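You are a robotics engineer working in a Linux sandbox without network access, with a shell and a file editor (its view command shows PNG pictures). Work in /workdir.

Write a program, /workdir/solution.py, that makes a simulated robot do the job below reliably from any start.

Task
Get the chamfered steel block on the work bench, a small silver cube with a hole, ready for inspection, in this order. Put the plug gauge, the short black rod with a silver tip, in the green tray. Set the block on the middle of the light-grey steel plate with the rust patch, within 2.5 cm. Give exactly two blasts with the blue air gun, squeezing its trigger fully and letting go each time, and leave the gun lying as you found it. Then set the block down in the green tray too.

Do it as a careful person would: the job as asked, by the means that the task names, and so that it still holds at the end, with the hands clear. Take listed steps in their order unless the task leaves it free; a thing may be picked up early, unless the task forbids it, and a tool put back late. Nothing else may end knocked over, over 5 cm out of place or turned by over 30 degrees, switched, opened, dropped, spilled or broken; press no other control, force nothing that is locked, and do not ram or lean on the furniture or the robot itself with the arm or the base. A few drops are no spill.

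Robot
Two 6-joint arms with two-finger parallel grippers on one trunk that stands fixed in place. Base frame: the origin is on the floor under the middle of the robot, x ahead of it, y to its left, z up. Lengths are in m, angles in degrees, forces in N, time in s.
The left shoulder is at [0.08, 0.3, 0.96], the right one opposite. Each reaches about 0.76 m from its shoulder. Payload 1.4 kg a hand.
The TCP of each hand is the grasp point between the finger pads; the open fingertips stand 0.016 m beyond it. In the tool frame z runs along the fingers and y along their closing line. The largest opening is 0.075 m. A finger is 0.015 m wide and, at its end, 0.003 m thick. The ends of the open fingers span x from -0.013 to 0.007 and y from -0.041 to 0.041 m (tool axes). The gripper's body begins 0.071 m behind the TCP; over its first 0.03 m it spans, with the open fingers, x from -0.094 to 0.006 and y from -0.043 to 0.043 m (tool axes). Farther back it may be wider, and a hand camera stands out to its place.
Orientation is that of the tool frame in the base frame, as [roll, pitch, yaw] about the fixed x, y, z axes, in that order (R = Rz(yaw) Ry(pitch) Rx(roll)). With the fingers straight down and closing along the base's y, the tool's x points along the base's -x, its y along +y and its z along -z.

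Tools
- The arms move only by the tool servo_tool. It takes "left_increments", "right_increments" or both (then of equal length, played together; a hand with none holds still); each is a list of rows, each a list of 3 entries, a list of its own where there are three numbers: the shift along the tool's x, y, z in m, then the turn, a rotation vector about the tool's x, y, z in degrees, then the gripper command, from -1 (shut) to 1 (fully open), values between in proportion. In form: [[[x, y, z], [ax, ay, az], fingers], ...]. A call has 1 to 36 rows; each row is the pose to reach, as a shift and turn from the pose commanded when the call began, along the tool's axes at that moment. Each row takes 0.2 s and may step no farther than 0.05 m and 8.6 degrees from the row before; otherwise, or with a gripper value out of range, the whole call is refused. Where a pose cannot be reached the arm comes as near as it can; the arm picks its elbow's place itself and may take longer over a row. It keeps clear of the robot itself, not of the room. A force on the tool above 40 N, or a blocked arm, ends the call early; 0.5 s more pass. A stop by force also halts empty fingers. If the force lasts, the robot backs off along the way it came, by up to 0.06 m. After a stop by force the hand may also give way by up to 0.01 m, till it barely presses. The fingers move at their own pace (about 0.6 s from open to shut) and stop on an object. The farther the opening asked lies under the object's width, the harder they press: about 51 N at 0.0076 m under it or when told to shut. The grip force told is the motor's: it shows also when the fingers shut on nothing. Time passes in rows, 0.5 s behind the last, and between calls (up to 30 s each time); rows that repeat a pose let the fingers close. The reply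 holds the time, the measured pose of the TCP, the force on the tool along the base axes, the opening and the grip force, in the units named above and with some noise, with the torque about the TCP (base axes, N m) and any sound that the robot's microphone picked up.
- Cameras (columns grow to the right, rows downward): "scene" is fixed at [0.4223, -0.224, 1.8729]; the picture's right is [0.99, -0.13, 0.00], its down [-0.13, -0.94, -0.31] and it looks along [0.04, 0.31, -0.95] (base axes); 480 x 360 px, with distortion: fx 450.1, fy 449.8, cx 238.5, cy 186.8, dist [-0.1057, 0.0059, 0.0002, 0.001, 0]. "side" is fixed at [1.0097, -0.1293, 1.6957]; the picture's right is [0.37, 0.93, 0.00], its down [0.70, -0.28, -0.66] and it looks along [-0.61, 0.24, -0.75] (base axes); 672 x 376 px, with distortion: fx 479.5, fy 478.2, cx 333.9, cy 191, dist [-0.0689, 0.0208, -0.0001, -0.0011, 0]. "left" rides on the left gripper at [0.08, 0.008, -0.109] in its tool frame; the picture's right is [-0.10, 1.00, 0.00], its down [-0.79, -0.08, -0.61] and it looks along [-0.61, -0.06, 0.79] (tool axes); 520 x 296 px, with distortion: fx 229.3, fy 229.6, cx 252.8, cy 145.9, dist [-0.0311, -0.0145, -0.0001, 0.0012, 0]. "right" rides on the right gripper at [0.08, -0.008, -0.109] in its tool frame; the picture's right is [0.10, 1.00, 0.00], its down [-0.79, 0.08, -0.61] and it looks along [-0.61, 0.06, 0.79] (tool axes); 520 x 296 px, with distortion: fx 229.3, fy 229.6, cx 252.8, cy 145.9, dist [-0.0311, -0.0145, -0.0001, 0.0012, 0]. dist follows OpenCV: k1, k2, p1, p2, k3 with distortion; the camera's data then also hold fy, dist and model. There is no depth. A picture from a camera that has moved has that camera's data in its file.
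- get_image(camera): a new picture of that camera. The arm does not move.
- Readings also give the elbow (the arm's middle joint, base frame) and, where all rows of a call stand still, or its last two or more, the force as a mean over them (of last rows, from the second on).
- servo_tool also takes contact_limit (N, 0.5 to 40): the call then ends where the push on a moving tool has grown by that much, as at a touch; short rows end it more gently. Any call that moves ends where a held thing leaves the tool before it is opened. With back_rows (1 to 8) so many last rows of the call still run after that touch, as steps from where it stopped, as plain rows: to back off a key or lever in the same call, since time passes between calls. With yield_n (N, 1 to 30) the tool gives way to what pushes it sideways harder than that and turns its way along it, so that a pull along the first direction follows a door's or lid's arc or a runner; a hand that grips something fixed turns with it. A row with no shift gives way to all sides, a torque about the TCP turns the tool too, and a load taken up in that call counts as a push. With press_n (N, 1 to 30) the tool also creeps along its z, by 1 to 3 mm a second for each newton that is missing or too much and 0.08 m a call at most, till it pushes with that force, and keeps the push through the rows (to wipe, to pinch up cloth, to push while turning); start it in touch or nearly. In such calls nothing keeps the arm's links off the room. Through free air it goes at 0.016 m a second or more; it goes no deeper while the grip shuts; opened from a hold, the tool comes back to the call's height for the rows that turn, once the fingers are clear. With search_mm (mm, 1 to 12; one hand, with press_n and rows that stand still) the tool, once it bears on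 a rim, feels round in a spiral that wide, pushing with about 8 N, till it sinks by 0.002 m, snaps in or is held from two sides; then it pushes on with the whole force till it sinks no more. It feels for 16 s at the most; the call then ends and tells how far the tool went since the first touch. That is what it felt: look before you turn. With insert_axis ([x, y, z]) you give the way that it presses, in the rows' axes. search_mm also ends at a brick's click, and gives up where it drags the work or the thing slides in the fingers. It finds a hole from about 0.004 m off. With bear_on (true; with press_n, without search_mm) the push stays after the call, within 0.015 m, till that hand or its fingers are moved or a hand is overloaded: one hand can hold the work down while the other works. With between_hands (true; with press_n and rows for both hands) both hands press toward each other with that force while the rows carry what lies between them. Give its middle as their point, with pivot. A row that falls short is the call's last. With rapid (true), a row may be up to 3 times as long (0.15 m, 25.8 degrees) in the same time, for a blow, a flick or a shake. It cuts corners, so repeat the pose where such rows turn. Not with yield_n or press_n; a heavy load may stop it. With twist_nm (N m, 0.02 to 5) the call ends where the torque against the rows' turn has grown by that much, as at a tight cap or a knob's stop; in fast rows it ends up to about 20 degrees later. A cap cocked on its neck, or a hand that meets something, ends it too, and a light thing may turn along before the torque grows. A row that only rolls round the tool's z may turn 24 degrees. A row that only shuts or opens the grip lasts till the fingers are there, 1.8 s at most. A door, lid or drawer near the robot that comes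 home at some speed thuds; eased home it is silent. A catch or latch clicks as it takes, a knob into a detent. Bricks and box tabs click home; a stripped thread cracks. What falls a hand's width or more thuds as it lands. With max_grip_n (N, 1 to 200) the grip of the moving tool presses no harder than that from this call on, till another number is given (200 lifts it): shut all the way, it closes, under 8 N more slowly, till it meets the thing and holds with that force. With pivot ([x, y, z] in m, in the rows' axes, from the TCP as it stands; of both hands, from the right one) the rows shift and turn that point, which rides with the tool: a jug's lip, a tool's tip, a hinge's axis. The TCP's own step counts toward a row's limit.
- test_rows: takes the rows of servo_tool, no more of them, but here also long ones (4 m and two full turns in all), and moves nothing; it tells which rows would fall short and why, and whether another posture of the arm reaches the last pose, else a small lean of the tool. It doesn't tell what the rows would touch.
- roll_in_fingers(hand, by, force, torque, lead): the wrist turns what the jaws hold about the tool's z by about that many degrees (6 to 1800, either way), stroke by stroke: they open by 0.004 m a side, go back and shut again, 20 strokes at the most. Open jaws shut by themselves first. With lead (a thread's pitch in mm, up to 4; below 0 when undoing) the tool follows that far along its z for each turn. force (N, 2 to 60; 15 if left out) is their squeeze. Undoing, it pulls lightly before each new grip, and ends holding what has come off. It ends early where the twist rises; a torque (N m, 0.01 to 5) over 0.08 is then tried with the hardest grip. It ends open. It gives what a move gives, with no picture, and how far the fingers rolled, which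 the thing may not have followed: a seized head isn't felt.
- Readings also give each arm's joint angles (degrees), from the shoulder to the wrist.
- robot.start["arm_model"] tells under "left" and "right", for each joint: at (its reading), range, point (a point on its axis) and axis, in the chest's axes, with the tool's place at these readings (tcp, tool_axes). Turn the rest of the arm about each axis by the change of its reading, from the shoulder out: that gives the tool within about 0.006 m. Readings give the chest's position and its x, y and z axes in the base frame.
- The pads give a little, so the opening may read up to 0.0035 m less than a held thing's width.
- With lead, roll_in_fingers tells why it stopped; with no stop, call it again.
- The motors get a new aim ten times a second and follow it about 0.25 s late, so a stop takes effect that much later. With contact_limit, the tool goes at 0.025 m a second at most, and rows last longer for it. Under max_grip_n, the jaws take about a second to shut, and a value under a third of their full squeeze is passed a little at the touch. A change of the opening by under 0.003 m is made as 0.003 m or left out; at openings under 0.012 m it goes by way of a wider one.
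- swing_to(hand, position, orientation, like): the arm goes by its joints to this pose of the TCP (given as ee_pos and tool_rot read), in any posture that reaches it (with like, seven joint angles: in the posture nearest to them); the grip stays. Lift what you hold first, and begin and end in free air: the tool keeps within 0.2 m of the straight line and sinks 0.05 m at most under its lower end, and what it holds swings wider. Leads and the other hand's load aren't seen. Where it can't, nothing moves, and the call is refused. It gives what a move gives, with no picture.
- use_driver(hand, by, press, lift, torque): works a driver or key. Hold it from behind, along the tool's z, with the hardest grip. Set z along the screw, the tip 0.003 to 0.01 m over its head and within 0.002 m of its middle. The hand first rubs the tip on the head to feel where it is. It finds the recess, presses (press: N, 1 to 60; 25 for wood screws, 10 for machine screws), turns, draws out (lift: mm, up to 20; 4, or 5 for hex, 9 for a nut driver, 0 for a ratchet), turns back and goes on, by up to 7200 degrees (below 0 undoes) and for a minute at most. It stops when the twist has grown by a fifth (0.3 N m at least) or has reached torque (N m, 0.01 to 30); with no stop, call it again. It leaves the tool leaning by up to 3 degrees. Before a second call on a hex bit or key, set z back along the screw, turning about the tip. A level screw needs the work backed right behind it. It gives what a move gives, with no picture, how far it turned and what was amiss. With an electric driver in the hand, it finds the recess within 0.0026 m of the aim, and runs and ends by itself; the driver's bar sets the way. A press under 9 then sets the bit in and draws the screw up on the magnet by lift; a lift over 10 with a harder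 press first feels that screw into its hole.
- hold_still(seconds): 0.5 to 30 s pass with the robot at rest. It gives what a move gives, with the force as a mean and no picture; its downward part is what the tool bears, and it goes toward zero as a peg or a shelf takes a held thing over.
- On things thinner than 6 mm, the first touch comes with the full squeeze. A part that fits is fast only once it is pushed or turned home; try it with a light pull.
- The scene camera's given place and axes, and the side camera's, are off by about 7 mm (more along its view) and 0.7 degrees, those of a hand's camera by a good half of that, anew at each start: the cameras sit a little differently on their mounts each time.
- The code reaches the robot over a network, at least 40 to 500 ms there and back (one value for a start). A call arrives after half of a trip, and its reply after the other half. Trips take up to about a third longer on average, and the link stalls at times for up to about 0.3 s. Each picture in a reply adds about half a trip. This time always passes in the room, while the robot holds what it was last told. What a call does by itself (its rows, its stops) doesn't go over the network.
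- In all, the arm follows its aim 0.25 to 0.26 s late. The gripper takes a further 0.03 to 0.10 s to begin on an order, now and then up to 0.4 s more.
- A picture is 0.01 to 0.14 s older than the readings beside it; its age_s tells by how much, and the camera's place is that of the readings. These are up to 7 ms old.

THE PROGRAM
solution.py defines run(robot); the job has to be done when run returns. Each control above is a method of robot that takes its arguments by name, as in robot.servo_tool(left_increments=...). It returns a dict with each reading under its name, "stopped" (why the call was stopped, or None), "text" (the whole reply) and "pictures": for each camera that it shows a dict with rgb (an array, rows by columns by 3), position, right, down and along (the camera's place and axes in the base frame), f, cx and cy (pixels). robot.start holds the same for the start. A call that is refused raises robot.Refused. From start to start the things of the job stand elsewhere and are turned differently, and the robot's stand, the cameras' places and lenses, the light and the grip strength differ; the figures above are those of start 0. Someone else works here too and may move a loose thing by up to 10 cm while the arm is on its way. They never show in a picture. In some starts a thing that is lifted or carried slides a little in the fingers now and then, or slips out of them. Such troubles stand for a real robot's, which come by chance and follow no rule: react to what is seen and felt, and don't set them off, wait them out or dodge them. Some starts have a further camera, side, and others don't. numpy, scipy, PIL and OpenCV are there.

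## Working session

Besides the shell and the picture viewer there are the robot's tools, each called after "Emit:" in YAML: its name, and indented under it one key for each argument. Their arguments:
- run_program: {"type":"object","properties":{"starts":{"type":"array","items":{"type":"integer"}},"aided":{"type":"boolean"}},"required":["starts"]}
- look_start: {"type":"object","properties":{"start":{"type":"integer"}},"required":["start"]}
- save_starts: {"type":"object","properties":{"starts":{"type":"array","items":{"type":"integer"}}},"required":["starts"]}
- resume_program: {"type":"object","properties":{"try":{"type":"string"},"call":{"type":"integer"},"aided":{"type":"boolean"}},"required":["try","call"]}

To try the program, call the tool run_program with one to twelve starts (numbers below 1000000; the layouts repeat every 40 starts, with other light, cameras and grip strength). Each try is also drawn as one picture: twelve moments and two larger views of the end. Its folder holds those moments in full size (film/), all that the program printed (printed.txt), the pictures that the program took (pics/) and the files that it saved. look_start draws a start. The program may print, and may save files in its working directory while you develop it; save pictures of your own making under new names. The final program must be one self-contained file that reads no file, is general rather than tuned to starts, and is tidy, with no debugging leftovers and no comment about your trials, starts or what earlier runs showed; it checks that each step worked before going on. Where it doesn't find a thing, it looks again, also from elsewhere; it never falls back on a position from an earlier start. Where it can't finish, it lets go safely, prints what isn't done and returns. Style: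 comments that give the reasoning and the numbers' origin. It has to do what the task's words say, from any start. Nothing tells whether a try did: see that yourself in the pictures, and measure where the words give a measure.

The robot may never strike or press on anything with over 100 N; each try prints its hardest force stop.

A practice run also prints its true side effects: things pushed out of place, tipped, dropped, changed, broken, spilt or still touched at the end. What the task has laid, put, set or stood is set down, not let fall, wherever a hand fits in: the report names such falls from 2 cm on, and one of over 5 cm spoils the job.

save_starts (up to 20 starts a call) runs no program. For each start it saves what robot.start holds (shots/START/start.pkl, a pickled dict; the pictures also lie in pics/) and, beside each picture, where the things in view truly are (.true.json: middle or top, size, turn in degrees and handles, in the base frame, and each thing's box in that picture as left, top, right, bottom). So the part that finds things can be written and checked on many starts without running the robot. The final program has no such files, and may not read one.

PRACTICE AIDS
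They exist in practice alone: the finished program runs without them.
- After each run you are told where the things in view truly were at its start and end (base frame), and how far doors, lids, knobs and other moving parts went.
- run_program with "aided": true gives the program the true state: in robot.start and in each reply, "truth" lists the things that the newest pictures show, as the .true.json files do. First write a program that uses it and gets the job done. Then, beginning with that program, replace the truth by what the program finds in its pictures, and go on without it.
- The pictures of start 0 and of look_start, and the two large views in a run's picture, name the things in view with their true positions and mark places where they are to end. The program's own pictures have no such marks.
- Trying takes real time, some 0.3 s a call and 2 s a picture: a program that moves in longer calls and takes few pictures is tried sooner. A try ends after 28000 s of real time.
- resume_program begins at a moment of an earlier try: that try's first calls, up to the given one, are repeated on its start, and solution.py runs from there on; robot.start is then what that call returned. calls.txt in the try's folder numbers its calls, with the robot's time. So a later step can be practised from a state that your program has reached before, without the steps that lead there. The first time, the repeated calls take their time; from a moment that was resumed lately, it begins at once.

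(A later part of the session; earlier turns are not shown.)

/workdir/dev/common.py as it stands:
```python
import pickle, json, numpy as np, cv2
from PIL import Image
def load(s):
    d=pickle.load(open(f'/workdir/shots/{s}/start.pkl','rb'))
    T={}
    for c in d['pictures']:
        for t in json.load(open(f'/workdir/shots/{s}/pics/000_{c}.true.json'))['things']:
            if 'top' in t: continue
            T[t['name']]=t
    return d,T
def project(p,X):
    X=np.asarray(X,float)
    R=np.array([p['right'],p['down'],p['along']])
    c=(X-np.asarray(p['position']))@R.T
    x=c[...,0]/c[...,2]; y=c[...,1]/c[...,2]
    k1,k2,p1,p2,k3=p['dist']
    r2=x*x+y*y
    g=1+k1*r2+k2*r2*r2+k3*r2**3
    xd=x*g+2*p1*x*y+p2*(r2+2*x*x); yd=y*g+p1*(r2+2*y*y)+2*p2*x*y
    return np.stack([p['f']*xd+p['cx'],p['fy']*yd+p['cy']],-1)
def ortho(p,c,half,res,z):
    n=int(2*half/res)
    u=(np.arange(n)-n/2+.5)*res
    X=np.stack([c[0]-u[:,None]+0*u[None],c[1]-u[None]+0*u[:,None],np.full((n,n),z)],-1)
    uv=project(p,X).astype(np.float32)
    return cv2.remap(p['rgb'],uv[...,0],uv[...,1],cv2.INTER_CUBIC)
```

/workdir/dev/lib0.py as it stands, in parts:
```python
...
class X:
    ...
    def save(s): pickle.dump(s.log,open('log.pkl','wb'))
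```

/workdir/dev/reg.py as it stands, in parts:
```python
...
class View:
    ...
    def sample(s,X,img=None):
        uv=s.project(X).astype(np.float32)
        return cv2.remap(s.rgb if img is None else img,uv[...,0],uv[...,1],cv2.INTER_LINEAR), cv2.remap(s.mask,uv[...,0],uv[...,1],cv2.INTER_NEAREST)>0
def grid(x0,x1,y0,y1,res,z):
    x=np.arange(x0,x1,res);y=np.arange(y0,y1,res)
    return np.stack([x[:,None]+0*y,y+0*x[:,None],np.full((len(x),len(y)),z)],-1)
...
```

Emit:
run_program:
  starts: [0,29,12,41,42,43,45,46]

```text
start 0: the program ran to its end; ended at 31 s after 19 calls; force stops 0; side effects: none; picture: runs/006_start0/film.png
truly, at the start (base frame, m): plug gauge middle [0.51, 0.0, 0.925], turned 180.0 degrees; green tray middle [0.56, 0.175, 0.914], turned -180.0 degrees; chamfered steel block middle [0.614, -0.118, 0.918], turned -118.0 degrees; steel plate middle [0.51, 0.0, 0.908], turned -90.0 degrees; blue air gun trigger middle [0.536, -0.18, 0.91], turned to -0.0 degrees (shut 0.0, open 14.0); green tray top [0.56, 0.175, 0.902], turned 179.0 degrees; air blow gun middle [0.503, -0.195, 0.911], turned -4.0 degrees; scrap tin middle [0.49, 0.48, 0.93], turned -180.0 degrees; steel slug middle [0.49, 0.499, 0.908], turned -180.0 degrees; wire brush middle [0.58, 0.66, 0.92], turned -100.0 degrees; vice jaw middle [0.738, 0.36, 0.943], slid to 0.0 (shut -0.03, open 0.052)
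truly, at the end (base frame, m): plug gauge middle [0.51, 0.0, 0.925], turned 180.0 degrees; green tray middle [0.56, 0.175, 0.914], turned -180.0 degrees; chamfered steel block middle [0.614, -0.118, 0.918], turned -118.0 degrees; steel plate middle [0.51, 0.0, 0.908], turned -90.0 degrees; blue air gun trigger middle [0.536, -0.18, 0.91], turned to -0.0 degrees (shut 0.0, open 14.0); green tray top [0.56, 0.175, 0.902], turned 179.0 degrees; air blow gun middle [0.503, -0.195, 0.911], turned -4.0 degrees; scrap tin middle [0.49, 0.48, 0.93], turned -180.0 degrees; vice jaw middle [0.738, 0.36, 0.943], slid to 0.0 (shut -0.03, open 0.052)
truly, parts that move: blue air gun trigger turns from 0 (shut) to 14 (open) degrees: -0 at the start, -0 to -0 on the way, -0 at the end; vice jaw slides from -30 (shut) to 52 (open) mm: 0 at the start, 0 to 0 on the way, 0 at the end

start 29: the program ran to its end; ended at 30 s after 19 calls; force stops 0; side effects: none; picture: runs/006_start29/film.png
truly, at the start (base frame, m): plug gauge middle [0.61, 0.0, 0.925], turned 180.0 degrees; green tray middle [0.647, 0.209, 0.914], turned -23.0 degrees; chamfered steel block middle [0.798, -0.074, 0.918], turned -151.0 degrees; steel plate middle [0.61, 0.0, 0.908], turned -90.0 degrees; blue air gun trigger middle [0.636, -0.18, 0.91], turned to -0.0 degrees (shut 0.0, open 14.0); green tray top [0.647, 0.209, 0.902], turned -24.0 degrees; steel slug middle [0.571, 0.48, 0.908], turned 180.0 degrees; steel slug middle [0.59, 0.461, 0.908], turned 180.0 degrees; air blow gun middle [0.603, -0.195, 0.911], turned -4.0 degrees; scrap tin middle [0.59, 0.48, 0.93], turned -180.0 degrees; steel slug middle [0.59, 0.499, 0.908], turned -180.0 degrees; steel slug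 middle [0.609, 0.48, 0.908], turned 180.0 degrees; wire brush middle [0.68, 0.66, 0.92], turned -100.0 degrees; vice jaw middle [0.838, 0.36, 0.943], slid to 0.0 (shut -0.03, open 0.052)
truly, at the end (base frame, m): plug gauge middle [0.61, 0.0, 0.925], turned 180.0 degrees; green tray middle [0.647, 0.209, 0.914], turned -23.0 degrees; chamfered steel block middle [0.798, -0.074, 0.918], turned -151.0 degrees; steel plate middle [0.61, 0.0, 0.908], turned -90.0 degrees; blue air gun trigger middle [0.636, -0.18, 0.91], turned to -0.0 degrees (shut 0.0, open 14.0); green tray top [0.647, 0.209, 0.902], turned -24.0 degrees; air blow gun middle [0.603, -0.195, 0.911], turned -4.0 degrees; steel slug middle [0.59, 0.461, 0.908], turned 180.0 degrees
truly, parts that move: blue air gun trigger turns from 0 (shut) to 14 (open) degrees: -0 at the start, -0 to -0 on the way, -0 at the end; vice jaw slides from -30 (shut) to 52 (open) mm: 0 at the start, 0 to 0 on the way, 0 at the end

start 12: the program ran to its end; ended at 28 s after 19 calls; force stops 0; side effects: none; picture: runs/006_start12/film.png
truly, at the start (base frame, m): plug gauge middle [0.61, 0.0, 0.925], turned 180.0 degrees; green tray middle [0.66, 0.175, 0.914], turned -180.0 degrees; chamfered steel block middle [0.597, -0.103, 0.918], turned 107.0 degrees; steel plate middle [0.61, 0.0, 0.908], turned -90.0 degrees; blue air gun trigger middle [0.636, -0.18, 0.91], turned to -0.0 degrees (shut 0.0, open 14.0); green tray top [0.66, 0.175, 0.902], turned 179.0 degrees; steel slug middle [0.59, 0.461, 0.908], turned 180.0 degrees; scrap tin middle [0.59, 0.48, 0.93], turned -180.0 degrees; air blow gun middle [0.603, -0.195, 0.911], turned -4.0 degrees; wire brush middle [0.68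, 0.66, 0.92], turned -100.0 degrees; vice jaw middle [0.838, 0.36, 0.943], slid to 0.0 (shut -0.03, open 0.052)
truly, at the end (base frame, m): plug gauge middle [0.61, 0.0, 0.925], turned 180.0 degrees; green tray middle [0.66, 0.175, 0.914], turned -180.0 degrees; chamfered steel block middle [0.597, -0.103, 0.918], turned 107.0 degrees; steel plate middle [0.61, 0.0, 0.908], turned -90.0 degrees; blue air gun trigger middle [0.636, -0.18, 0.91], turned to -0.0 degrees (shut 0.0, open 14.0); green tray top [0.66, 0.175, 0.902], turned 179.0 degrees; air blow gun middle [0.603, -0.195, 0.911], turned -4.0 degrees; steel slug middle [0.59, 0.461, 0.908], turned 180.0 degrees; scrap tin middle [0.59, 0.48, 0.93], turned -180.0 degrees
truly, parts that move: blue air gun trigger turns from 0 (shut) to 14 (open) degrees: -0 at the start, -0 to -0 on the way, -0 at the end; vice jaw slides from -30 (shut) to 52 (open) mm: 0 at the start, 0 to 0 on the way, 0 at the end

start 41: the program ran to its end; ended at 39 s after 19 calls; force stops 0; side effects: none; picture: runs/006_start41/film.png
truly, at the start (base frame, m): plug gauge middle [0.51, 0.0, 0.925], turned 180.0 degrees; green tray middle [0.603, 0.192, 0.914], turned -10.0 degrees; chamfered steel block middle [0.673, -0.093, 0.918], turned 134.0 degrees; steel plate middle [0.51, 0.0, 0.908], turned -90.0 degrees; blue air gun trigger middle [0.536, -0.18, 0.91], turned to -0.0 degrees (shut 0.0, open 14.0); green tray top [0.603, 0.192, 0.902], turned -11.0 degrees; steel slug middle [0.471, 0.48, 0.908], turned 180.0 degrees; steel slug middle [0.49, 0.461, 0.908], turned 180.0 degrees; air blow gun middle [0.503, -0.195, 0.911], turned -4.0 degrees; scrap tin middle [0.49, 0.48, 0.93],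 turned -180.0 degrees; steel slug middle [0.49, 0.499, 0.908], turned -180.0 degrees; steel slug middle [0.509, 0.48, 0.908], turned 180.0 degrees; wire brush middle [0.58, 0.66, 0.92], turned -100.0 degrees; vice jaw middle [0.738, 0.36, 0.943], slid to 0.0 (shut -0.03, open 0.052)
truly, at the end (base frame, m): plug gauge middle [0.51, 0.0, 0.925], turned 180.0 degrees; green tray middle [0.603, 0.192, 0.914], turned -10.0 degrees; chamfered steel block middle [0.673, -0.093, 0.918], turned 134.0 degrees; steel plate middle [0.51, 0.0, 0.908], turned -90.0 degrees; blue air gun trigger middle [0.536, -0.18, 0.91], turned to -0.0 degrees (shut 0.0, open 14.0); green tray top [0.603, 0.192, 0.902], turned -11.0 degrees; air blow gun middle [0.503, -0.195, 0.911], turned -4.0 degrees; steel slug middle [0.49, 0.461, 0.908], turned 180.0 degrees; scrap tin middle [0.49, 0.48, 0.93], turned -180.0 degrees; steel slug middle [0.471, 0.48, 0.908], turned 180.0 degrees; vice jaw middle [0.738, 0.36, 0.943], slid to 0.0 (shut -0.03, open 0.052); steel slug middle [0.509, 0.48, 0.908], turned 180.0 degrees
truly, parts that move: blue air gun trigger turns from 0 (shut) to 14 (open) degrees: -0 at the start, -0 to -0 on the way, -0 at the end; vice jaw slides from -30 (shut) to 52 (open) mm: 0 at the start, 0 to 0 on the way, 0 at the end

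start 42: the program ran to its end; ended at 32 s after 19 calls; force stops 0; side effects: none; picture: runs/006_start42/film.png
truly, at the start (base frame, m): plug gauge middle [0.56, 0.0, 0.925], turned 180.0 degrees; green tray middle [0.647, 0.18, 0.914], turned 174.0 degrees; chamfered steel block middle [0.524, -0.105, 0.918], turned -21.0 degrees; steel plate middle [0.56, 0.0, 0.908], turned -90.0 degrees; blue air gun trigger middle [0.586, -0.18, 0.91], turned to -0.0 degrees (shut 0.0, open 14.0); green tray top [0.647, 0.18, 0.902], turned 172.0 degrees; steel slug middle [0.54, 0.461, 0.908], turned 180.0 degrees; steel slug middle [0.521, 0.48, 0.908], turned 180.0 degrees; air blow gun middle [0.553, -0.195, 0.911], turned -4.0 degrees; scrap tin middle [0.54, 0.48, 0.93], turned -180.0 degrees; steel slug middle [0.559, 0.48, 0.908], turned 180.0 degrees; steel slug middle [0.54, 0.499, 0.908], turned -180.0 degrees; vice jaw middle [0.788, 0.36, 0.943], slid to 0.0 (shut -0.03, open 0.052); wire brush middle [0.63, 0.66, 0.92], turned -100.0 degrees
truly, at the end (base frame, m): plug gauge middle [0.56, 0.0, 0.925], turned 180.0 degrees; green tray middle [0.647, 0.18, 0.914], turned 174.0 degrees; chamfered steel block middle [0.524, -0.105, 0.918], turned -21.0 degrees; steel plate middle [0.56, 0.0, 0.908], turned -90.0 degrees; blue air gun trigger middle [0.586, -0.18, 0.91], turned to -0.0 degrees (shut 0.0, open 14.0); green tray top [0.647, 0.18, 0.902], turned 172.0 degrees; air blow gun middle [0.553, -0.195, 0.911], turned -4.0 degrees; steel slug middle [0.54, 0.461, 0.908], turned 180.0 degrees; scrap tin middle [0.54, 0.48, 0.93], turned -180.0 degrees; steel slug middle [0.521, 0.48, 0.908], turned 180.0 degrees; steel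 slug middle [0.559, 0.48, 0.908], turned 180.0 degrees; steel slug middle [0.54, 0.499, 0.908], turned -180.0 degrees
truly, parts that move: blue air gun trigger turns from 0 (shut) to 14 (open) degrees: -0 at the start, -0 to -0 on the way, -0 at the end; vice jaw slides from -30 (shut) to 52 (open) mm: 0 at the start, 0 to 0 on the way, 0 at the end

start 43: the program ran to its end; ended at 28 s after 19 calls; force stops 0; side effects: none; picture: runs/006_start43/film.png
truly, at the start (base frame, m): plug gauge middle [0.51, -0.05, 0.925], turned 180.0 degrees; green tray middle [0.56, 0.125, 0.914], turned -180.0 degrees; chamfered steel block middle [0.664, -0.168, 0.918], turned -132.0 degrees; steel plate middle [0.51, -0.05, 0.908], turned -90.0 degrees; blue air gun trigger middle [0.536, -0.23, 0.91], turned to -0.0 degrees (shut 0.0, open 14.0); green tray top [0.56, 0.125, 0.902], turned 179.0 degrees; steel slug middle [0.471, 0.43, 0.908], turned 180.0 degrees; scrap tin middle [0.49, 0.43, 0.93], turned -180.0 degrees; steel slug middle [0.49, 0.449, 0.908], turned -180.0 degrees; steel slug middle [0.509, 0.43, 0.908], turned 180.0 degrees; air blow gun middle [0.503, -0.245, 0.911], turned -4.0 degrees; wire brush middle [0.58, 0.61, 0.92], turned -100.0 degrees; vice jaw middle [0.738, 0.31, 0.943], slid to 0.0 (shut -0.03, open 0.052)
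truly, at the end (base frame, m): plug gauge middle [0.51, -0.05, 0.925], turned 180.0 degrees; green tray middle [0.56, 0.125, 0.914], turned -180.0 degrees; chamfered steel block middle [0.664, -0.168, 0.918], turned -132.0 degrees; steel plate middle [0.51, -0.05, 0.908], turned -90.0 degrees; blue air gun trigger middle [0.536, -0.23, 0.91], turned to -0.0 degrees (shut 0.0, open 14.0); green tray top [0.56, 0.125, 0.902], turned 179.0 degrees; air blow gun middle [0.503, -0.245, 0.911], turned -4.0 degrees; scrap tin middle [0.49, 0.43, 0.93], turned -180.0 degrees; steel slug middle [0.471, 0.43, 0.908], turned 180.0 degrees; vice jaw middle [0.738, 0.31, 0.943], slid to 0.0 (shut -0.03, open 0.052)
truly, parts that move: blue air gun trigger turns from 0 (shut) to 14 (open) degrees: -0 at the start, -0 to -0 on the way, -0 at the end; vice jaw slides from -30 (shut) to 52 (open) mm: 0 at the start, 0 to 0 on the way, 0 at the end; vice crank turns from 0 (shut) to 360 (open) degrees: 0 at the start, 0 to 0 on the way, 0 at the end

start 45: the program ran to its end; ended at 32 s after 19 calls; force stops 0; side effects: none; picture: runs/006_start45/film.png
truly, at the start (base frame, m): plug gauge middle [0.56, -0.05, 0.925], turned 180.0 degrees; green tray middle [0.61, 0.125, 0.914], turned -180.0 degrees; chamfered steel block middle [0.676, -0.159, 0.918], turned 173.0 degrees; steel plate middle [0.56, -0.05, 0.908], turned -90.0 degrees; blue air gun trigger middle [0.586, -0.23, 0.91], turned to -0.0 degrees (shut 0.0, open 14.0); green tray top [0.61, 0.125, 0.902], turned 179.0 degrees; steel slug middle [0.521, 0.43, 0.908], turned 180.0 degrees; steel slug middle [0.54, 0.411, 0.908], turned 180.0 degrees; scrap tin middle [0.54, 0.43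, 0.93], turned -180.0 degrees; steel slug middle [0.54, 0.449, 0.908], turned -180.0 degrees; steel slug middle [0.559, 0.43, 0.908], turned 180.0 degrees; air blow gun middle [0.553, -0.245, 0.911], turned -4.0 degrees; wire brush middle [0.63, 0.61, 0.92], turned -100.0 degrees; vice jaw middle [0.788, 0.31, 0.943], slid to 0.0 (shut -0.03, open 0.052)
truly, at the end (base frame, m): plug gauge middle [0.56, -0.05, 0.925], turned 180.0 degrees; green tray middle [0.61, 0.125, 0.914], turned -180.0 degrees; chamfered steel block middle [0.676, -0.159, 0.918], turned 173.0 degrees; steel plate middle [0.56, -0.05, 0.908], turned -90.0 degrees; blue air gun trigger middle [0.586, -0.23, 0.91], turned to -0.0 degrees (shut 0.0, open 14.0); green tray top [0.61, 0.125, 0.902], turned 179.0 degrees; air blow gun middle [0.553, -0.245, 0.911], turned -4.0 degrees; steel slug middle [0.54, 0.411, 0.908], turned 180.0 degrees; scrap tin middle [0.54, 0.43, 0.93], turned -180.0 degrees; steel slug middle [0.521, 0.43, 0.908], turned 180.0 degrees; steel slug middle [0.559, 0.43, 0.908], turned 180.0 degrees; steel slug middle [0.54, 0.449, 0.908], turned -180.0 degrees; vice jaw middle [0.788, 0.31, 0.943], slid to 0.0 (shut -0.03, open 0.052)
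truly, parts that move: blue air gun trigger turns from 0 (shut) to 14 (open) degrees: -0 at the start, -0 to -0 on the way, -0 at the end; vice jaw slides from -30 (shut) to 52 (open) mm: 0 at the start, 0 to 0 on the way, 0 at the end

start 46: the program ran to its end; ended at 35 s after 19 calls; force stops 0; side effects: none; picture: runs/006_start46/film.png
truly, at the start (base frame, m): plug gauge middle [0.51, -0.05, 0.925], turned 180.0 degrees; green tray middle [0.581, 0.146, 0.914], turned -14.0 degrees; chamfered steel block middle [0.661, -0.151, 0.918], turned -111.0 degrees; steel plate middle [0.51, -0.05, 0.908], turned -90.0 degrees; blue air gun trigger middle [0.536, -0.23, 0.91], turned to -0.0 degrees (shut 0.0, open 14.0); green tray top [0.581, 0.146, 0.902], turned -15.0 degrees; steel slug middle [0.471, 0.43, 0.908], turned 180.0 degrees; scrap tin middle [0.49, 0.43, 0.93], turned -180.0 degrees; air blow gun middle [0.503, -0.245, 0.911], turned -4.0 degrees; steel slug middle [0.49, 0.449, 0.908], turned -180.0 degrees; steel slug middle [0.509, 0.43, 0.908], turned 180.0 degrees; wire brush middle [0.58, 0.61, 0.92], turned -100.0 degrees; vice jaw middle [0.738, 0.31, 0.943], slid to 0.0 (shut -0.03, open 0.052)
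truly, at the end (base frame, m): plug gauge middle [0.51, -0.05, 0.925], turned 180.0 degrees; green tray middle [0.581, 0.146, 0.914], turned -14.0 degrees; chamfered steel block middle [0.661, -0.151, 0.918], turned -111.0 degrees; steel plate middle [0.51, -0.05, 0.908], turned -90.0 degrees; blue air gun trigger middle [0.536, -0.23, 0.91], turned to -0.0 degrees (shut 0.0, open 14.0); green tray top [0.581, 0.146, 0.902], turned -15.0 degrees; air blow gun middle [0.503, -0.245, 0.911], turned -4.0 degrees; scrap tin middle [0.49, 0.43, 0.93], turned -180.0 degrees; steel slug middle [0.471, 0.43, 0.908], turned 180.0 degrees; steel slug middle [0.509, 0.43, 0.908], turned 180.0 degrees; steel slug middle [0.49, 0.449, 0.908], turned -180.0 degrees; vice jaw middle [0.738, 0.31, 0.943], slid to 0.0 (shut -0.03, open 0.052)
truly, parts that move: blue air gun trigger turns from 0 (shut) to 14 (open) degrees: -0 at the start, -0 to -0 on the way, -0 at the end; vice jaw slides from -30 (shut) to 52 (open) mm: 0 at the start, 0 to 0 on the way, 0 at the end
```

```bash
cd /workdir/dev; cat > f2.py <<'E'
import pickle,numpy as np
from PIL import Image
L=pickle.load(open(f'/workdir/runs/006_start0/log.pkl','rb'))
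P=[p for r in L for c,p in r['pictures'].items()]
print([r['at']['right_opening'] for r in L if 'at' in r])
im=np.vstack([np.hstack([P[0]['rgb'],P[1]['rgb']]),np.hstack([P[2]['rgb'],P[6]['rgb']])])
Image.fromarray((255*(im/255.)**.7).astype(np.uint8)).resize((1560,888),Image.LANCZOS).save('o.png')
print({k:v for k,v in P[6].items() if k!='rgb'}, L[-2]['right_ee_pos'],L[-2]['right_tool_rot'])
E
python3 f2.py
```

```text
[0.075, 0.0381, 0.0, 0.0, 0.0, 0.0]
{'position': array([0.4205, 0.2563, 1.1531]), 'right': array([0.9871, 0.1264, 0.0977]), 'down': array([-0.1027,  0.0342,  0.9941]), 'along': array([ 0.1223, -0.9914,  0.0468]), 'f': 229.3, 'cx': 252.8, 'cy': 145.9, 'fy': 229.6, 'dist': array([-0.0311, -0.0145, -0.0001,  0.0012,  0.    ]), 'model': 'radial', 'age_s': 0.027} [0.5473, -0.1532, 1.1507] [-178.2, 80.1, -178.0]
```

View /workdir/dev/o.png

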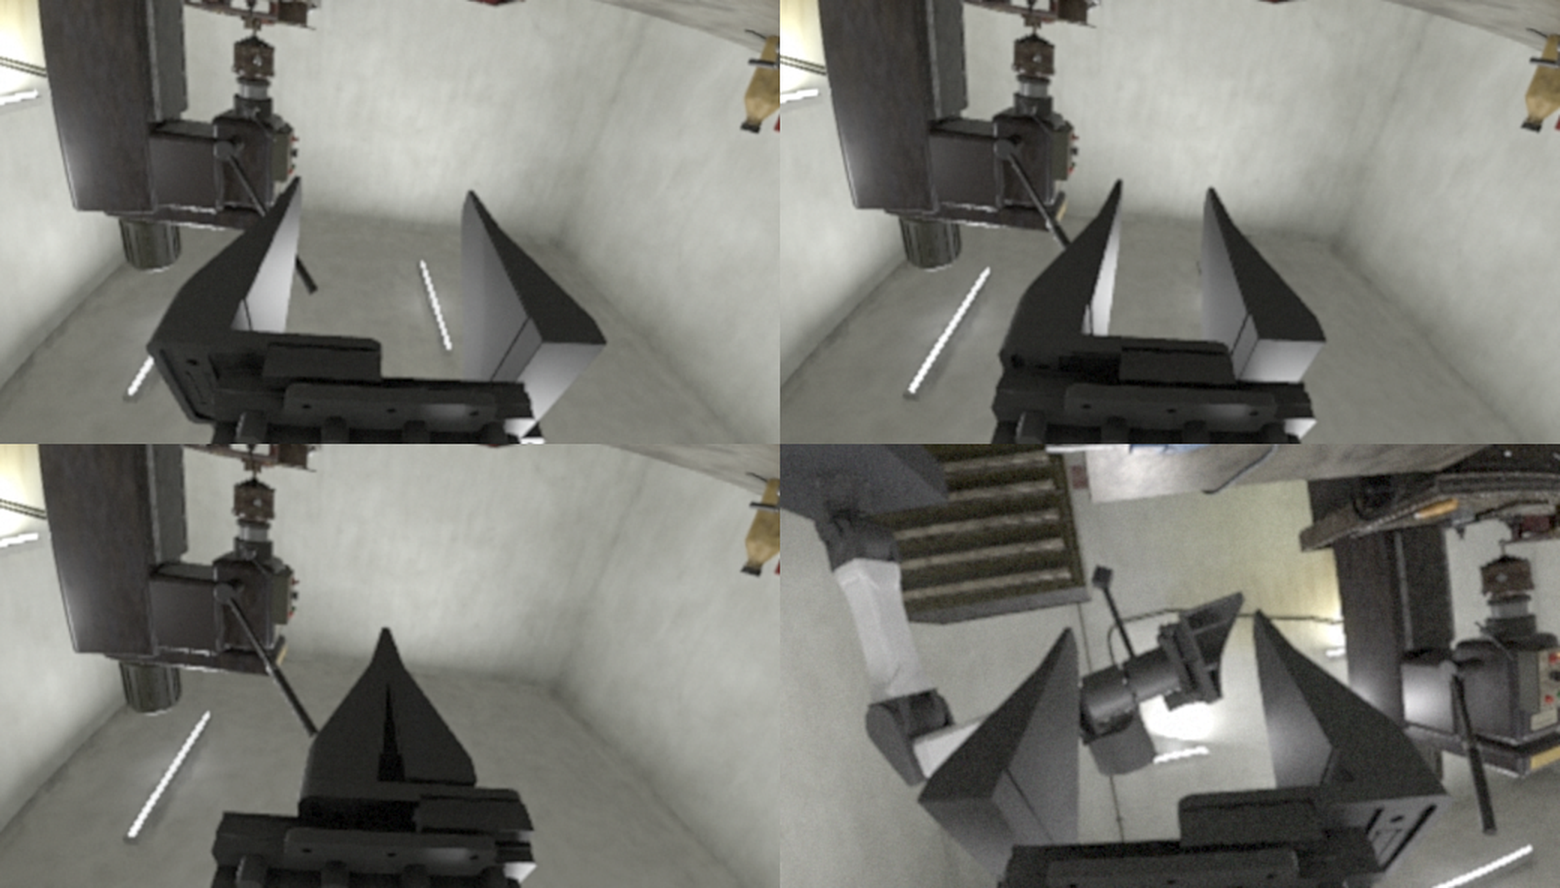

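```bash
cd /workdir/dev; cat > f3.py <<'E'
import pickle,numpy as np,cv2
from reg import *
from scipy.ndimage import map_coordinates, gaussian_filter1d
import matplotlib; matplotlib.use('Agg'); import matplotlib.pyplot as plt
np.set_printoptions(suppress=True,linewidth=200)
fig,ax=plt.subplots(2,2,figsize=(14,10)); ALL=[]
for s in (0,29,12,41,42,43,45,46):
  L=pickle.load(open(f'/workdir/runs/006_start{s}/log.pkl','rb'))
  for h in ('right','left'):
    P=[(r['pictures'][h],r['at']) for r in L if 'at' in r and h in r['pictures']]
    sg=1 if h=='right' else -1
    V=[]
    for p,at in P:
        v=View(p); tp=np.array(at[h+'_ee_pos']); tR=Rot.from_euler('xyz',at[h+'_tool_rot'],degrees=True).as_matrix()
        v.R=tR.T@v.R; v.pos=np.array([.08,-.008*sg,-.109]); v.op=at[h+'_opening']; V.append(v)
    if s==0: print(h,V[0].R.round(4).T.tolist())
    # epipolar planes: contain tool y; angle a in the x-z plane
    A=np.radians(np.arange(22,62,.5)); ty=np.arange(-1.1,1.1,.002)
    E=np.full((3,2,len(A)),np.nan)
    for k,v in enumerate(V):
        X=v.pos+np.stack([-np.sin(A)[:,None]+0*ty,ty+0*A[:,None],np.cos(A)[:,None]+0*ty],-1)
        g=v.sample(X,v.rgb.astype(np.float32).mean(2))[0]
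        dark=np.percentile(g[50:][np.abs(ty)[None].repeat(len(A),0)[50:]<.7],12 if k else 8)
        for i in range(len(A)):
            for j,sd in enumerate((-1,1)):
                # from nominal finger position outward
                d=.08/np.sin(A[i]); 
                row=g[i][::sd]; t=ty[::sd]*sd
                y0=(v.op/2+sg*.008*sd)/d
                w=(t>y0-.06)&(t<y0+.08+max(0,np.degrees(A[i])-30)*.012)
                dr=np.gradient(gaussian_filter1d(np.log(row+5),2))*w
                m=np.argmax(dr)
                if dr[m]>.05 and row[max(m-6,0)]<75:
                    dl=np.gradient(gaussian_filter1d(row,2)); m=m-4+np.argmax(dl[m-4:m+8])
                    E[k,j,i]=t[m]*sd
    for j,sd in enumerate((-1,1)):
        d=(V[0].op-V[2].op)/2*sd/(E[0,j]-E[2,j]); chk=np.abs((E[0,j]-E[1,j])*d*sd-(V[0].op-V[1].op)/2)<.001
        X=V[0].pos+np.stack([-np.sin(A)*d,E[2,j]*d,np.cos(A)*d],-1); X=X[chk&(d>.05)&(d<.2)]
        f=0 if sd*sg<0 else 1
        ax[f,0].plot(X[:,2]*1000,X[:,0]*1000,'.-',lw=.3); ax[f,1].plot(X[:,2]*1000,X[:,1]*sd*1000,'.-',lw=.3); ALL.append((s,h,f,X*[1,sd,1]))
for a in ax.ravel(): a.grid(); a.set_xlim(-80,30); a.set_ylim(-25,45)
plt.tight_layout(); plt.savefig('o.png',dpi=90); pickle.dump(ALL,open('fing.pkl','wb'))
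E
python3 f3.py
```

```text
Traceback (most recent call last):
  File "/workdir/dev/f3.py", line 4, in <module>
    import matplotlib; matplotlib.use('Agg'); import matplotlib.pyplot as plt
    ^^^^^^^^^^^^^^^^^
ModuleNotFoundError: No module named 'matplotlib'
```

View /workdir/dev/o.png

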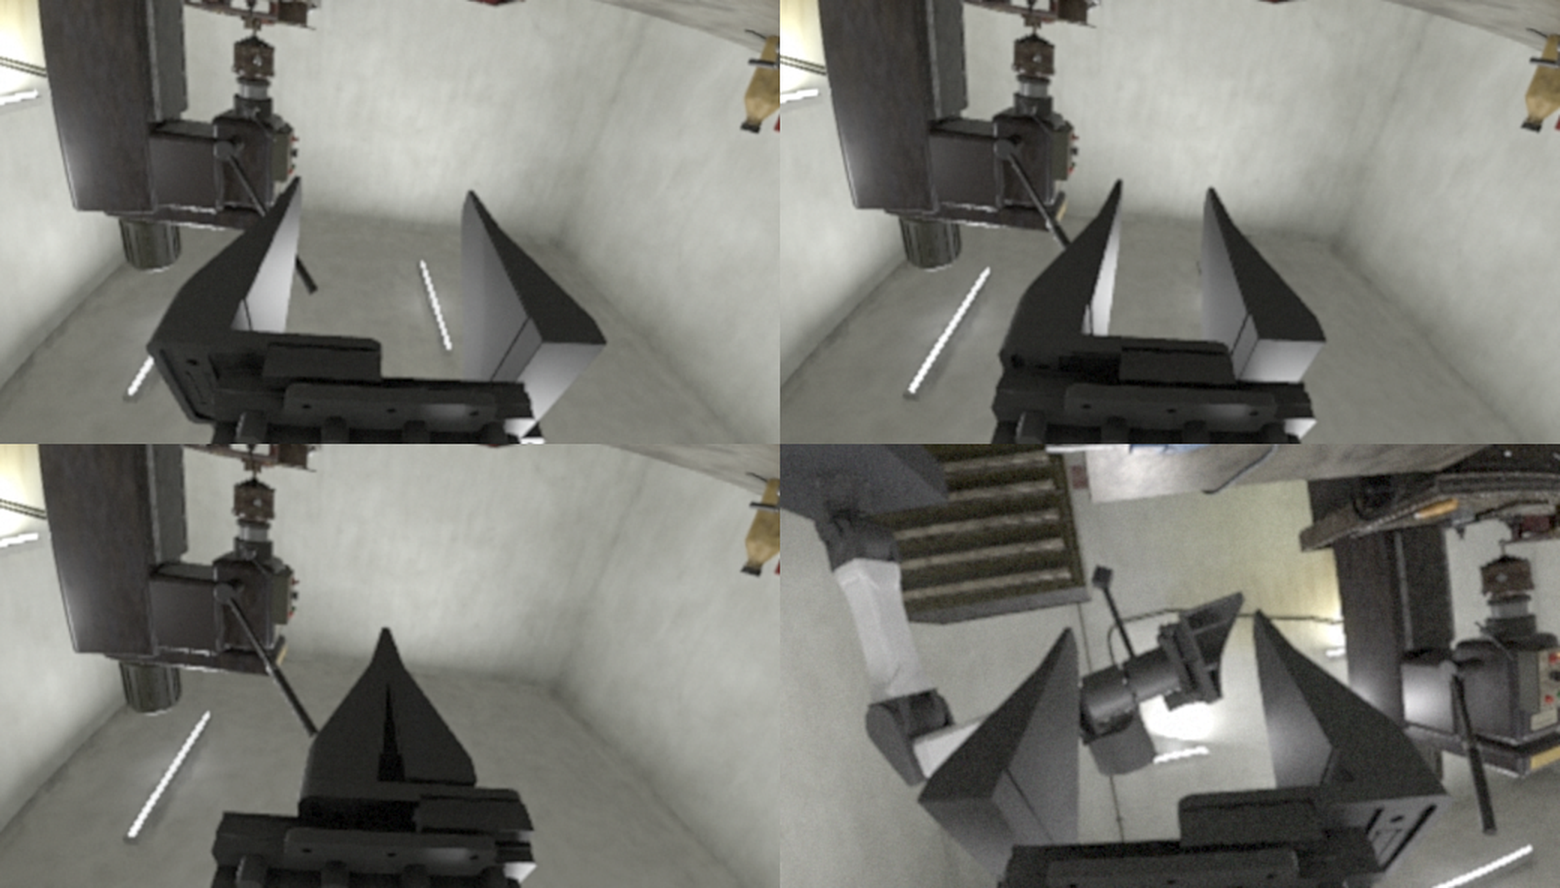

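```bash
cd /workdir/dev; python3 - <<'E'
s=open('f3.py').read()
s=s.replace("import matplotlib; matplotlib.use('Agg'); import matplotlib.pyplot as plt\n","")
s=s.replace("fig,ax=plt.subplots(2,2,figsize=(14,10)); ALL=[]","ALL=[]")
s=s.replace("ax[f,0].plot(X[:,2]*1000,X[:,0]*1000,'.-',lw=.3); ax[f,1].plot(X[:,2]*1000,X[:,1]*sd*1000,'.-',lw=.3); ","")
s=s[:s.index("for a in ax.ravel()")]+'''
pickle.dump(ALL,open('fing.pkl','wb'))
im=np.full((700,1100,3),255,np.uint8); rng=np.random.default_rng(0)
def px(f,c,z,v): return (int(c*550+(z+80)*5),int(f*350+(45-v)*5))
for f in (0,1):
  for c in (0,1):
    for z in range(-80,30,10): cv2.line(im,px(f,c,z,-25),px(f,c,z,45),(0,0,0) if z==0 else (220,220,220))
    for v in range(-20,45,10): cv2.line(im,px(f,c,-80,v),px(f,c,30,v),(0,0,0) if v==0 else (220,220,220))
for s,h,f,X in ALL:
    col=np.random.default_rng(s+len(h)*100).integers(0,220,3).tolist()
    for p in X*1000:
        for c in (0,1): cv2.circle(im,px(f,c,p[2],p[c]),2,col,-1)
cv2.imwrite('o.png',im)
'''
open('f3.py','w').write(s)
E
python3 f3.py
```

```text
right [[0.0972, 0.9953, 0.0005], [-0.786, 0.0771, -0.6134], [-0.6105, 0.0593, 0.7898]]
left [[-0.0975, 0.9952, 0.0005], [-0.7857, -0.0766, -0.6138], [-0.6109, -0.0602, 0.7895]]/workdir/dev/f3.py:36: RuntimeWarning: divide by zero encountered in divide
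  d=(V[0].op-V[2].op)/2*sd/(E[0,j]-E[2,j]); chk=np.abs((E[0,j]-E[1,j])*d*sd-(V[0].op-V[1].op)/2)<.001
```

View /workdir/dev/o.png

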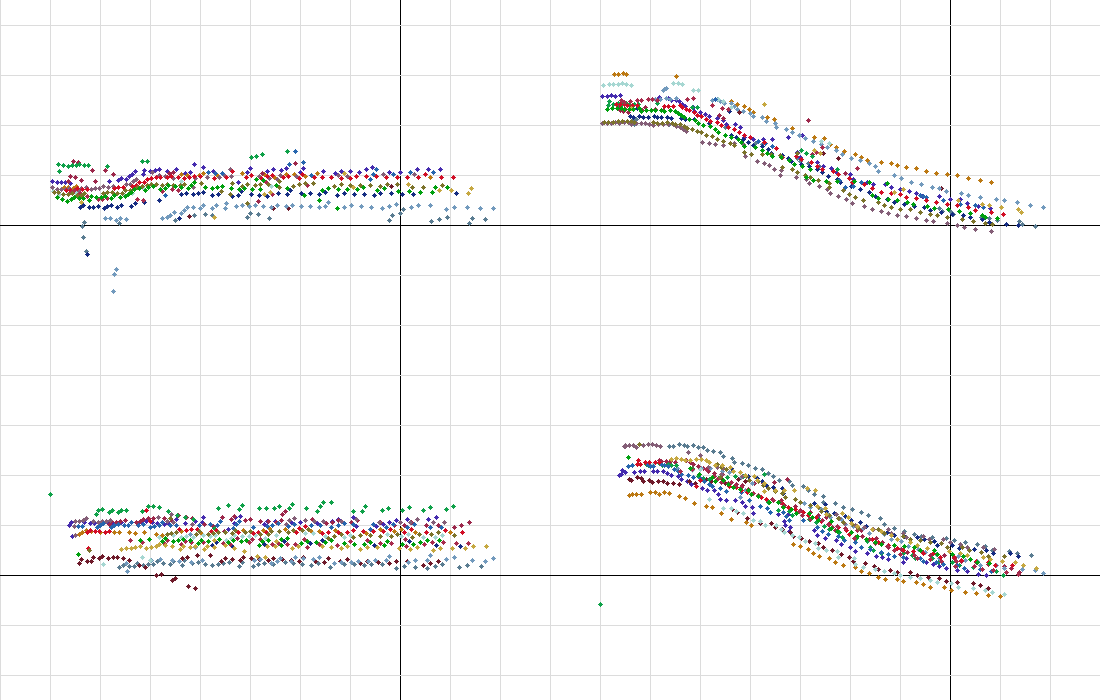

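```bash
cd /workdir/dev; cat > f4.py <<'E'
import pickle,numpy as np,cv2
from scipy.optimize import least_squares
from reg import *
np.set_printoptions(suppress=True,linewidth=200)
ALL=pickle.load(open('fing.pkl','rb'))
keys=sorted({(s,h) for s,h,f,X in ALL}); Z=np.array([-66,-58,-52,-46,-38,-30,-22,-15,-8,0,7,14])
def f(z):
    Y=z[:2*len(Z)].reshape(2,-1); M=z[2*len(Z):].reshape(-1,3); r=[M.ravel()/4*.3,(Y[0]-Y[1])[4:]*3]
    for s,h,k,X in ALL:
        m=M[keys.index((s,h))]; sd=(-1 if k==0 else 1)*(1 if h=='right' else -1)
        P=X*1000+m*[1,sd,1]; P=P[X[:,2]>-.062]
        r+=[(P[:,0]-7)*(P[:,2]>-45)*.5,P[:,1]-np.interp(P[:,2],Z,Y[k])]
    return np.concatenate(r)
z=least_squares(f,np.r_[np.tile(np.interp(Z,[-55,-15,14],[23,7,2]),2),np.zeros(3*len(keys))],loss='cauchy',f_scale=.5).x
print(z[:24].reshape(2,-1).round(1)); M=z[24:].reshape(-1,3)
for k,m in zip(keys,M): print(k,m.round(1),[round((X[:,2].max()*1000+m[2]),1) for s,h,f_,X in ALL if (s,h)==k and len(X)])
print(M.mean(0),M.std(0))
E
python3 f4.py
```

```text
[[23.4 23.1 23.1 20.3 16.9 13.6 10.2  7.1  5.3  3.9  2.7  1.5]
 [22.7 23.4 22.8 20.  16.8 13.5 10.1  7.1  5.4  4.   2.8  1.6]]
(0, 'left') [-3.7 -2.2  4.3] [np.float64(11.5), np.float64(12.4)]
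(0, 'right') [ 5.1 -2.3 -4.1] [np.float64(13.1), np.float64(12.1)]
(12, 'left') [ 3.6 -1.7 -6.4] [np.float64(12.4), np.float64(12.4)]
(12, 'right') [-3.5  0.6 -0.8] [np.float64(-21.7), np.float64(13.1)]
(29, 'left') [-2.2 -6.5  2.9] [np.float64(13.0), np.float64(11.3)]
(29, 'right') [4.1 4.5 3.5] [np.float64(1.7), np.float64(11.2)]
(41, 'left') [ 0.8  1.7 -0.8] [np.float64(12.9), np.float64(12.9)]
(41, 'right') [-6.4  1.4  0.9] [np.float64(-21.6), np.float64(11.6)]
(42, 'left') [-3.   3.   3.6] [np.float64(12.5), np.float64(11.9)]
(42, 'right') [-0.8  5.4  1.9] [np.float64(-22.2), np.float64(12.9)]
(43, 'left') [-2.2 -0.4  1.4] [np.float64(13.9), np.float64(12.1)]
(43, 'right') [-3.   1.3  3.6] [np.float64(10.3), np.float64(11.9)]
(45, 'left') [-1.1  2.2  2.4] [np.float64(13.4), np.float64(11.0)]
(45, 'right') [ 0.6  1.9 -2.5] [np.float64(-20.9), np.float64(11.2)]
(46, 'left') [0.1 0.4 3.6] [np.float64(11.5), np.float64(13.0)]
(46, 'right') [ 1.3  0.3 -5.1] [np.float64(9.2), np.float64(12.1)]
[-0.64073362  0.60381362  0.52606278] [3.03403321 2.78512644 3.3262484 ]
```

```bash
cd /workdir/dev; cat > avg.py <<'E'
from common import *
res=.0005
def crop(p,t,z,hx,hy,yaw,off=(0,0)):
    u=np.arange(-hx,hx,res)+off[0];v=np.arange(hy,-hy,-res)+off[1]
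    a=np.radians(yaw);U,V=np.meshgrid(u,v)
    X=np.stack([t['centre'][0]+U*np.cos(a)-V*np.sin(a),t['centre'][1]+U*np.sin(a)+V*np.cos(a),0*U+z],-1)
    uv=project(p,X).astype(np.float32)
    return cv2.remap(p['rgb'],uv[...,0],uv[...,1],cv2.INTER_CUBIC).astype(np.float32)
D=[load(s) for s in range(40)]
out=[]
for n,z,hx,hy,dy,feat in [('air blow gun',.919,.2,.07,0,lambda i:(i[...,2]-i[...,0])/(i.sum(2)+30)),('plug gauge',.927,.1,.07,180,lambda i:np.log(i.mean(2)+10)-cv2.GaussianBlur(np.log(i.mean(2)+10),(0,0),20)),('chamfered steel block',.936,.1,.07,0,lambda i:np.log(i.mean(2)+10)-cv2.GaussianBlur(np.log(i.mean(2)+10),(0,0),20))]:
    C=[crop(d['pictures']['scene'],T[n],z,hx+.04,hy+.04,T[n]['yaw']+dy) for d,T in D]
    ref=feat(C[12])[80:-80,80:-80]; off=[]
    for it in range(2):
        off=[cv2.minMaxLoc(cv2.matchTemplate(feat(c),ref,cv2.TM_CCOEFF_NORMED))[3] for c in C]
        m=np.median(off,0); O=np.clip(np.round(np.array(off)-m+80),0,160).astype(int)
        av=np.median([c[j:j+ref.shape[0],i:i+ref.shape[1]] for c,(i,j) in zip(C,O)],0).astype(np.float32); ref=feat(av)
    im=cv2.resize(np.clip(av*1.4,0,255).astype(np.uint8),None,fx=2,fy=2,interpolation=cv2.INTER_CUBIC)
    for k in range(-20,21):
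        for l in range(-7,8): cv2.circle(im,(int(hx/res*2+k*40),int(hy/res*2+l*40)),2 if k%5==0 and l%5==0 else 1,(255,255,0) if k or l else (255,0,0),-1)
    out.append(im)
Image.fromarray(np.vstack([out[0][:,:1600],np.hstack(out[1:])[:,:1600]])).save('o.png')
E
python3 avg.py
```

```text
(no output)
```

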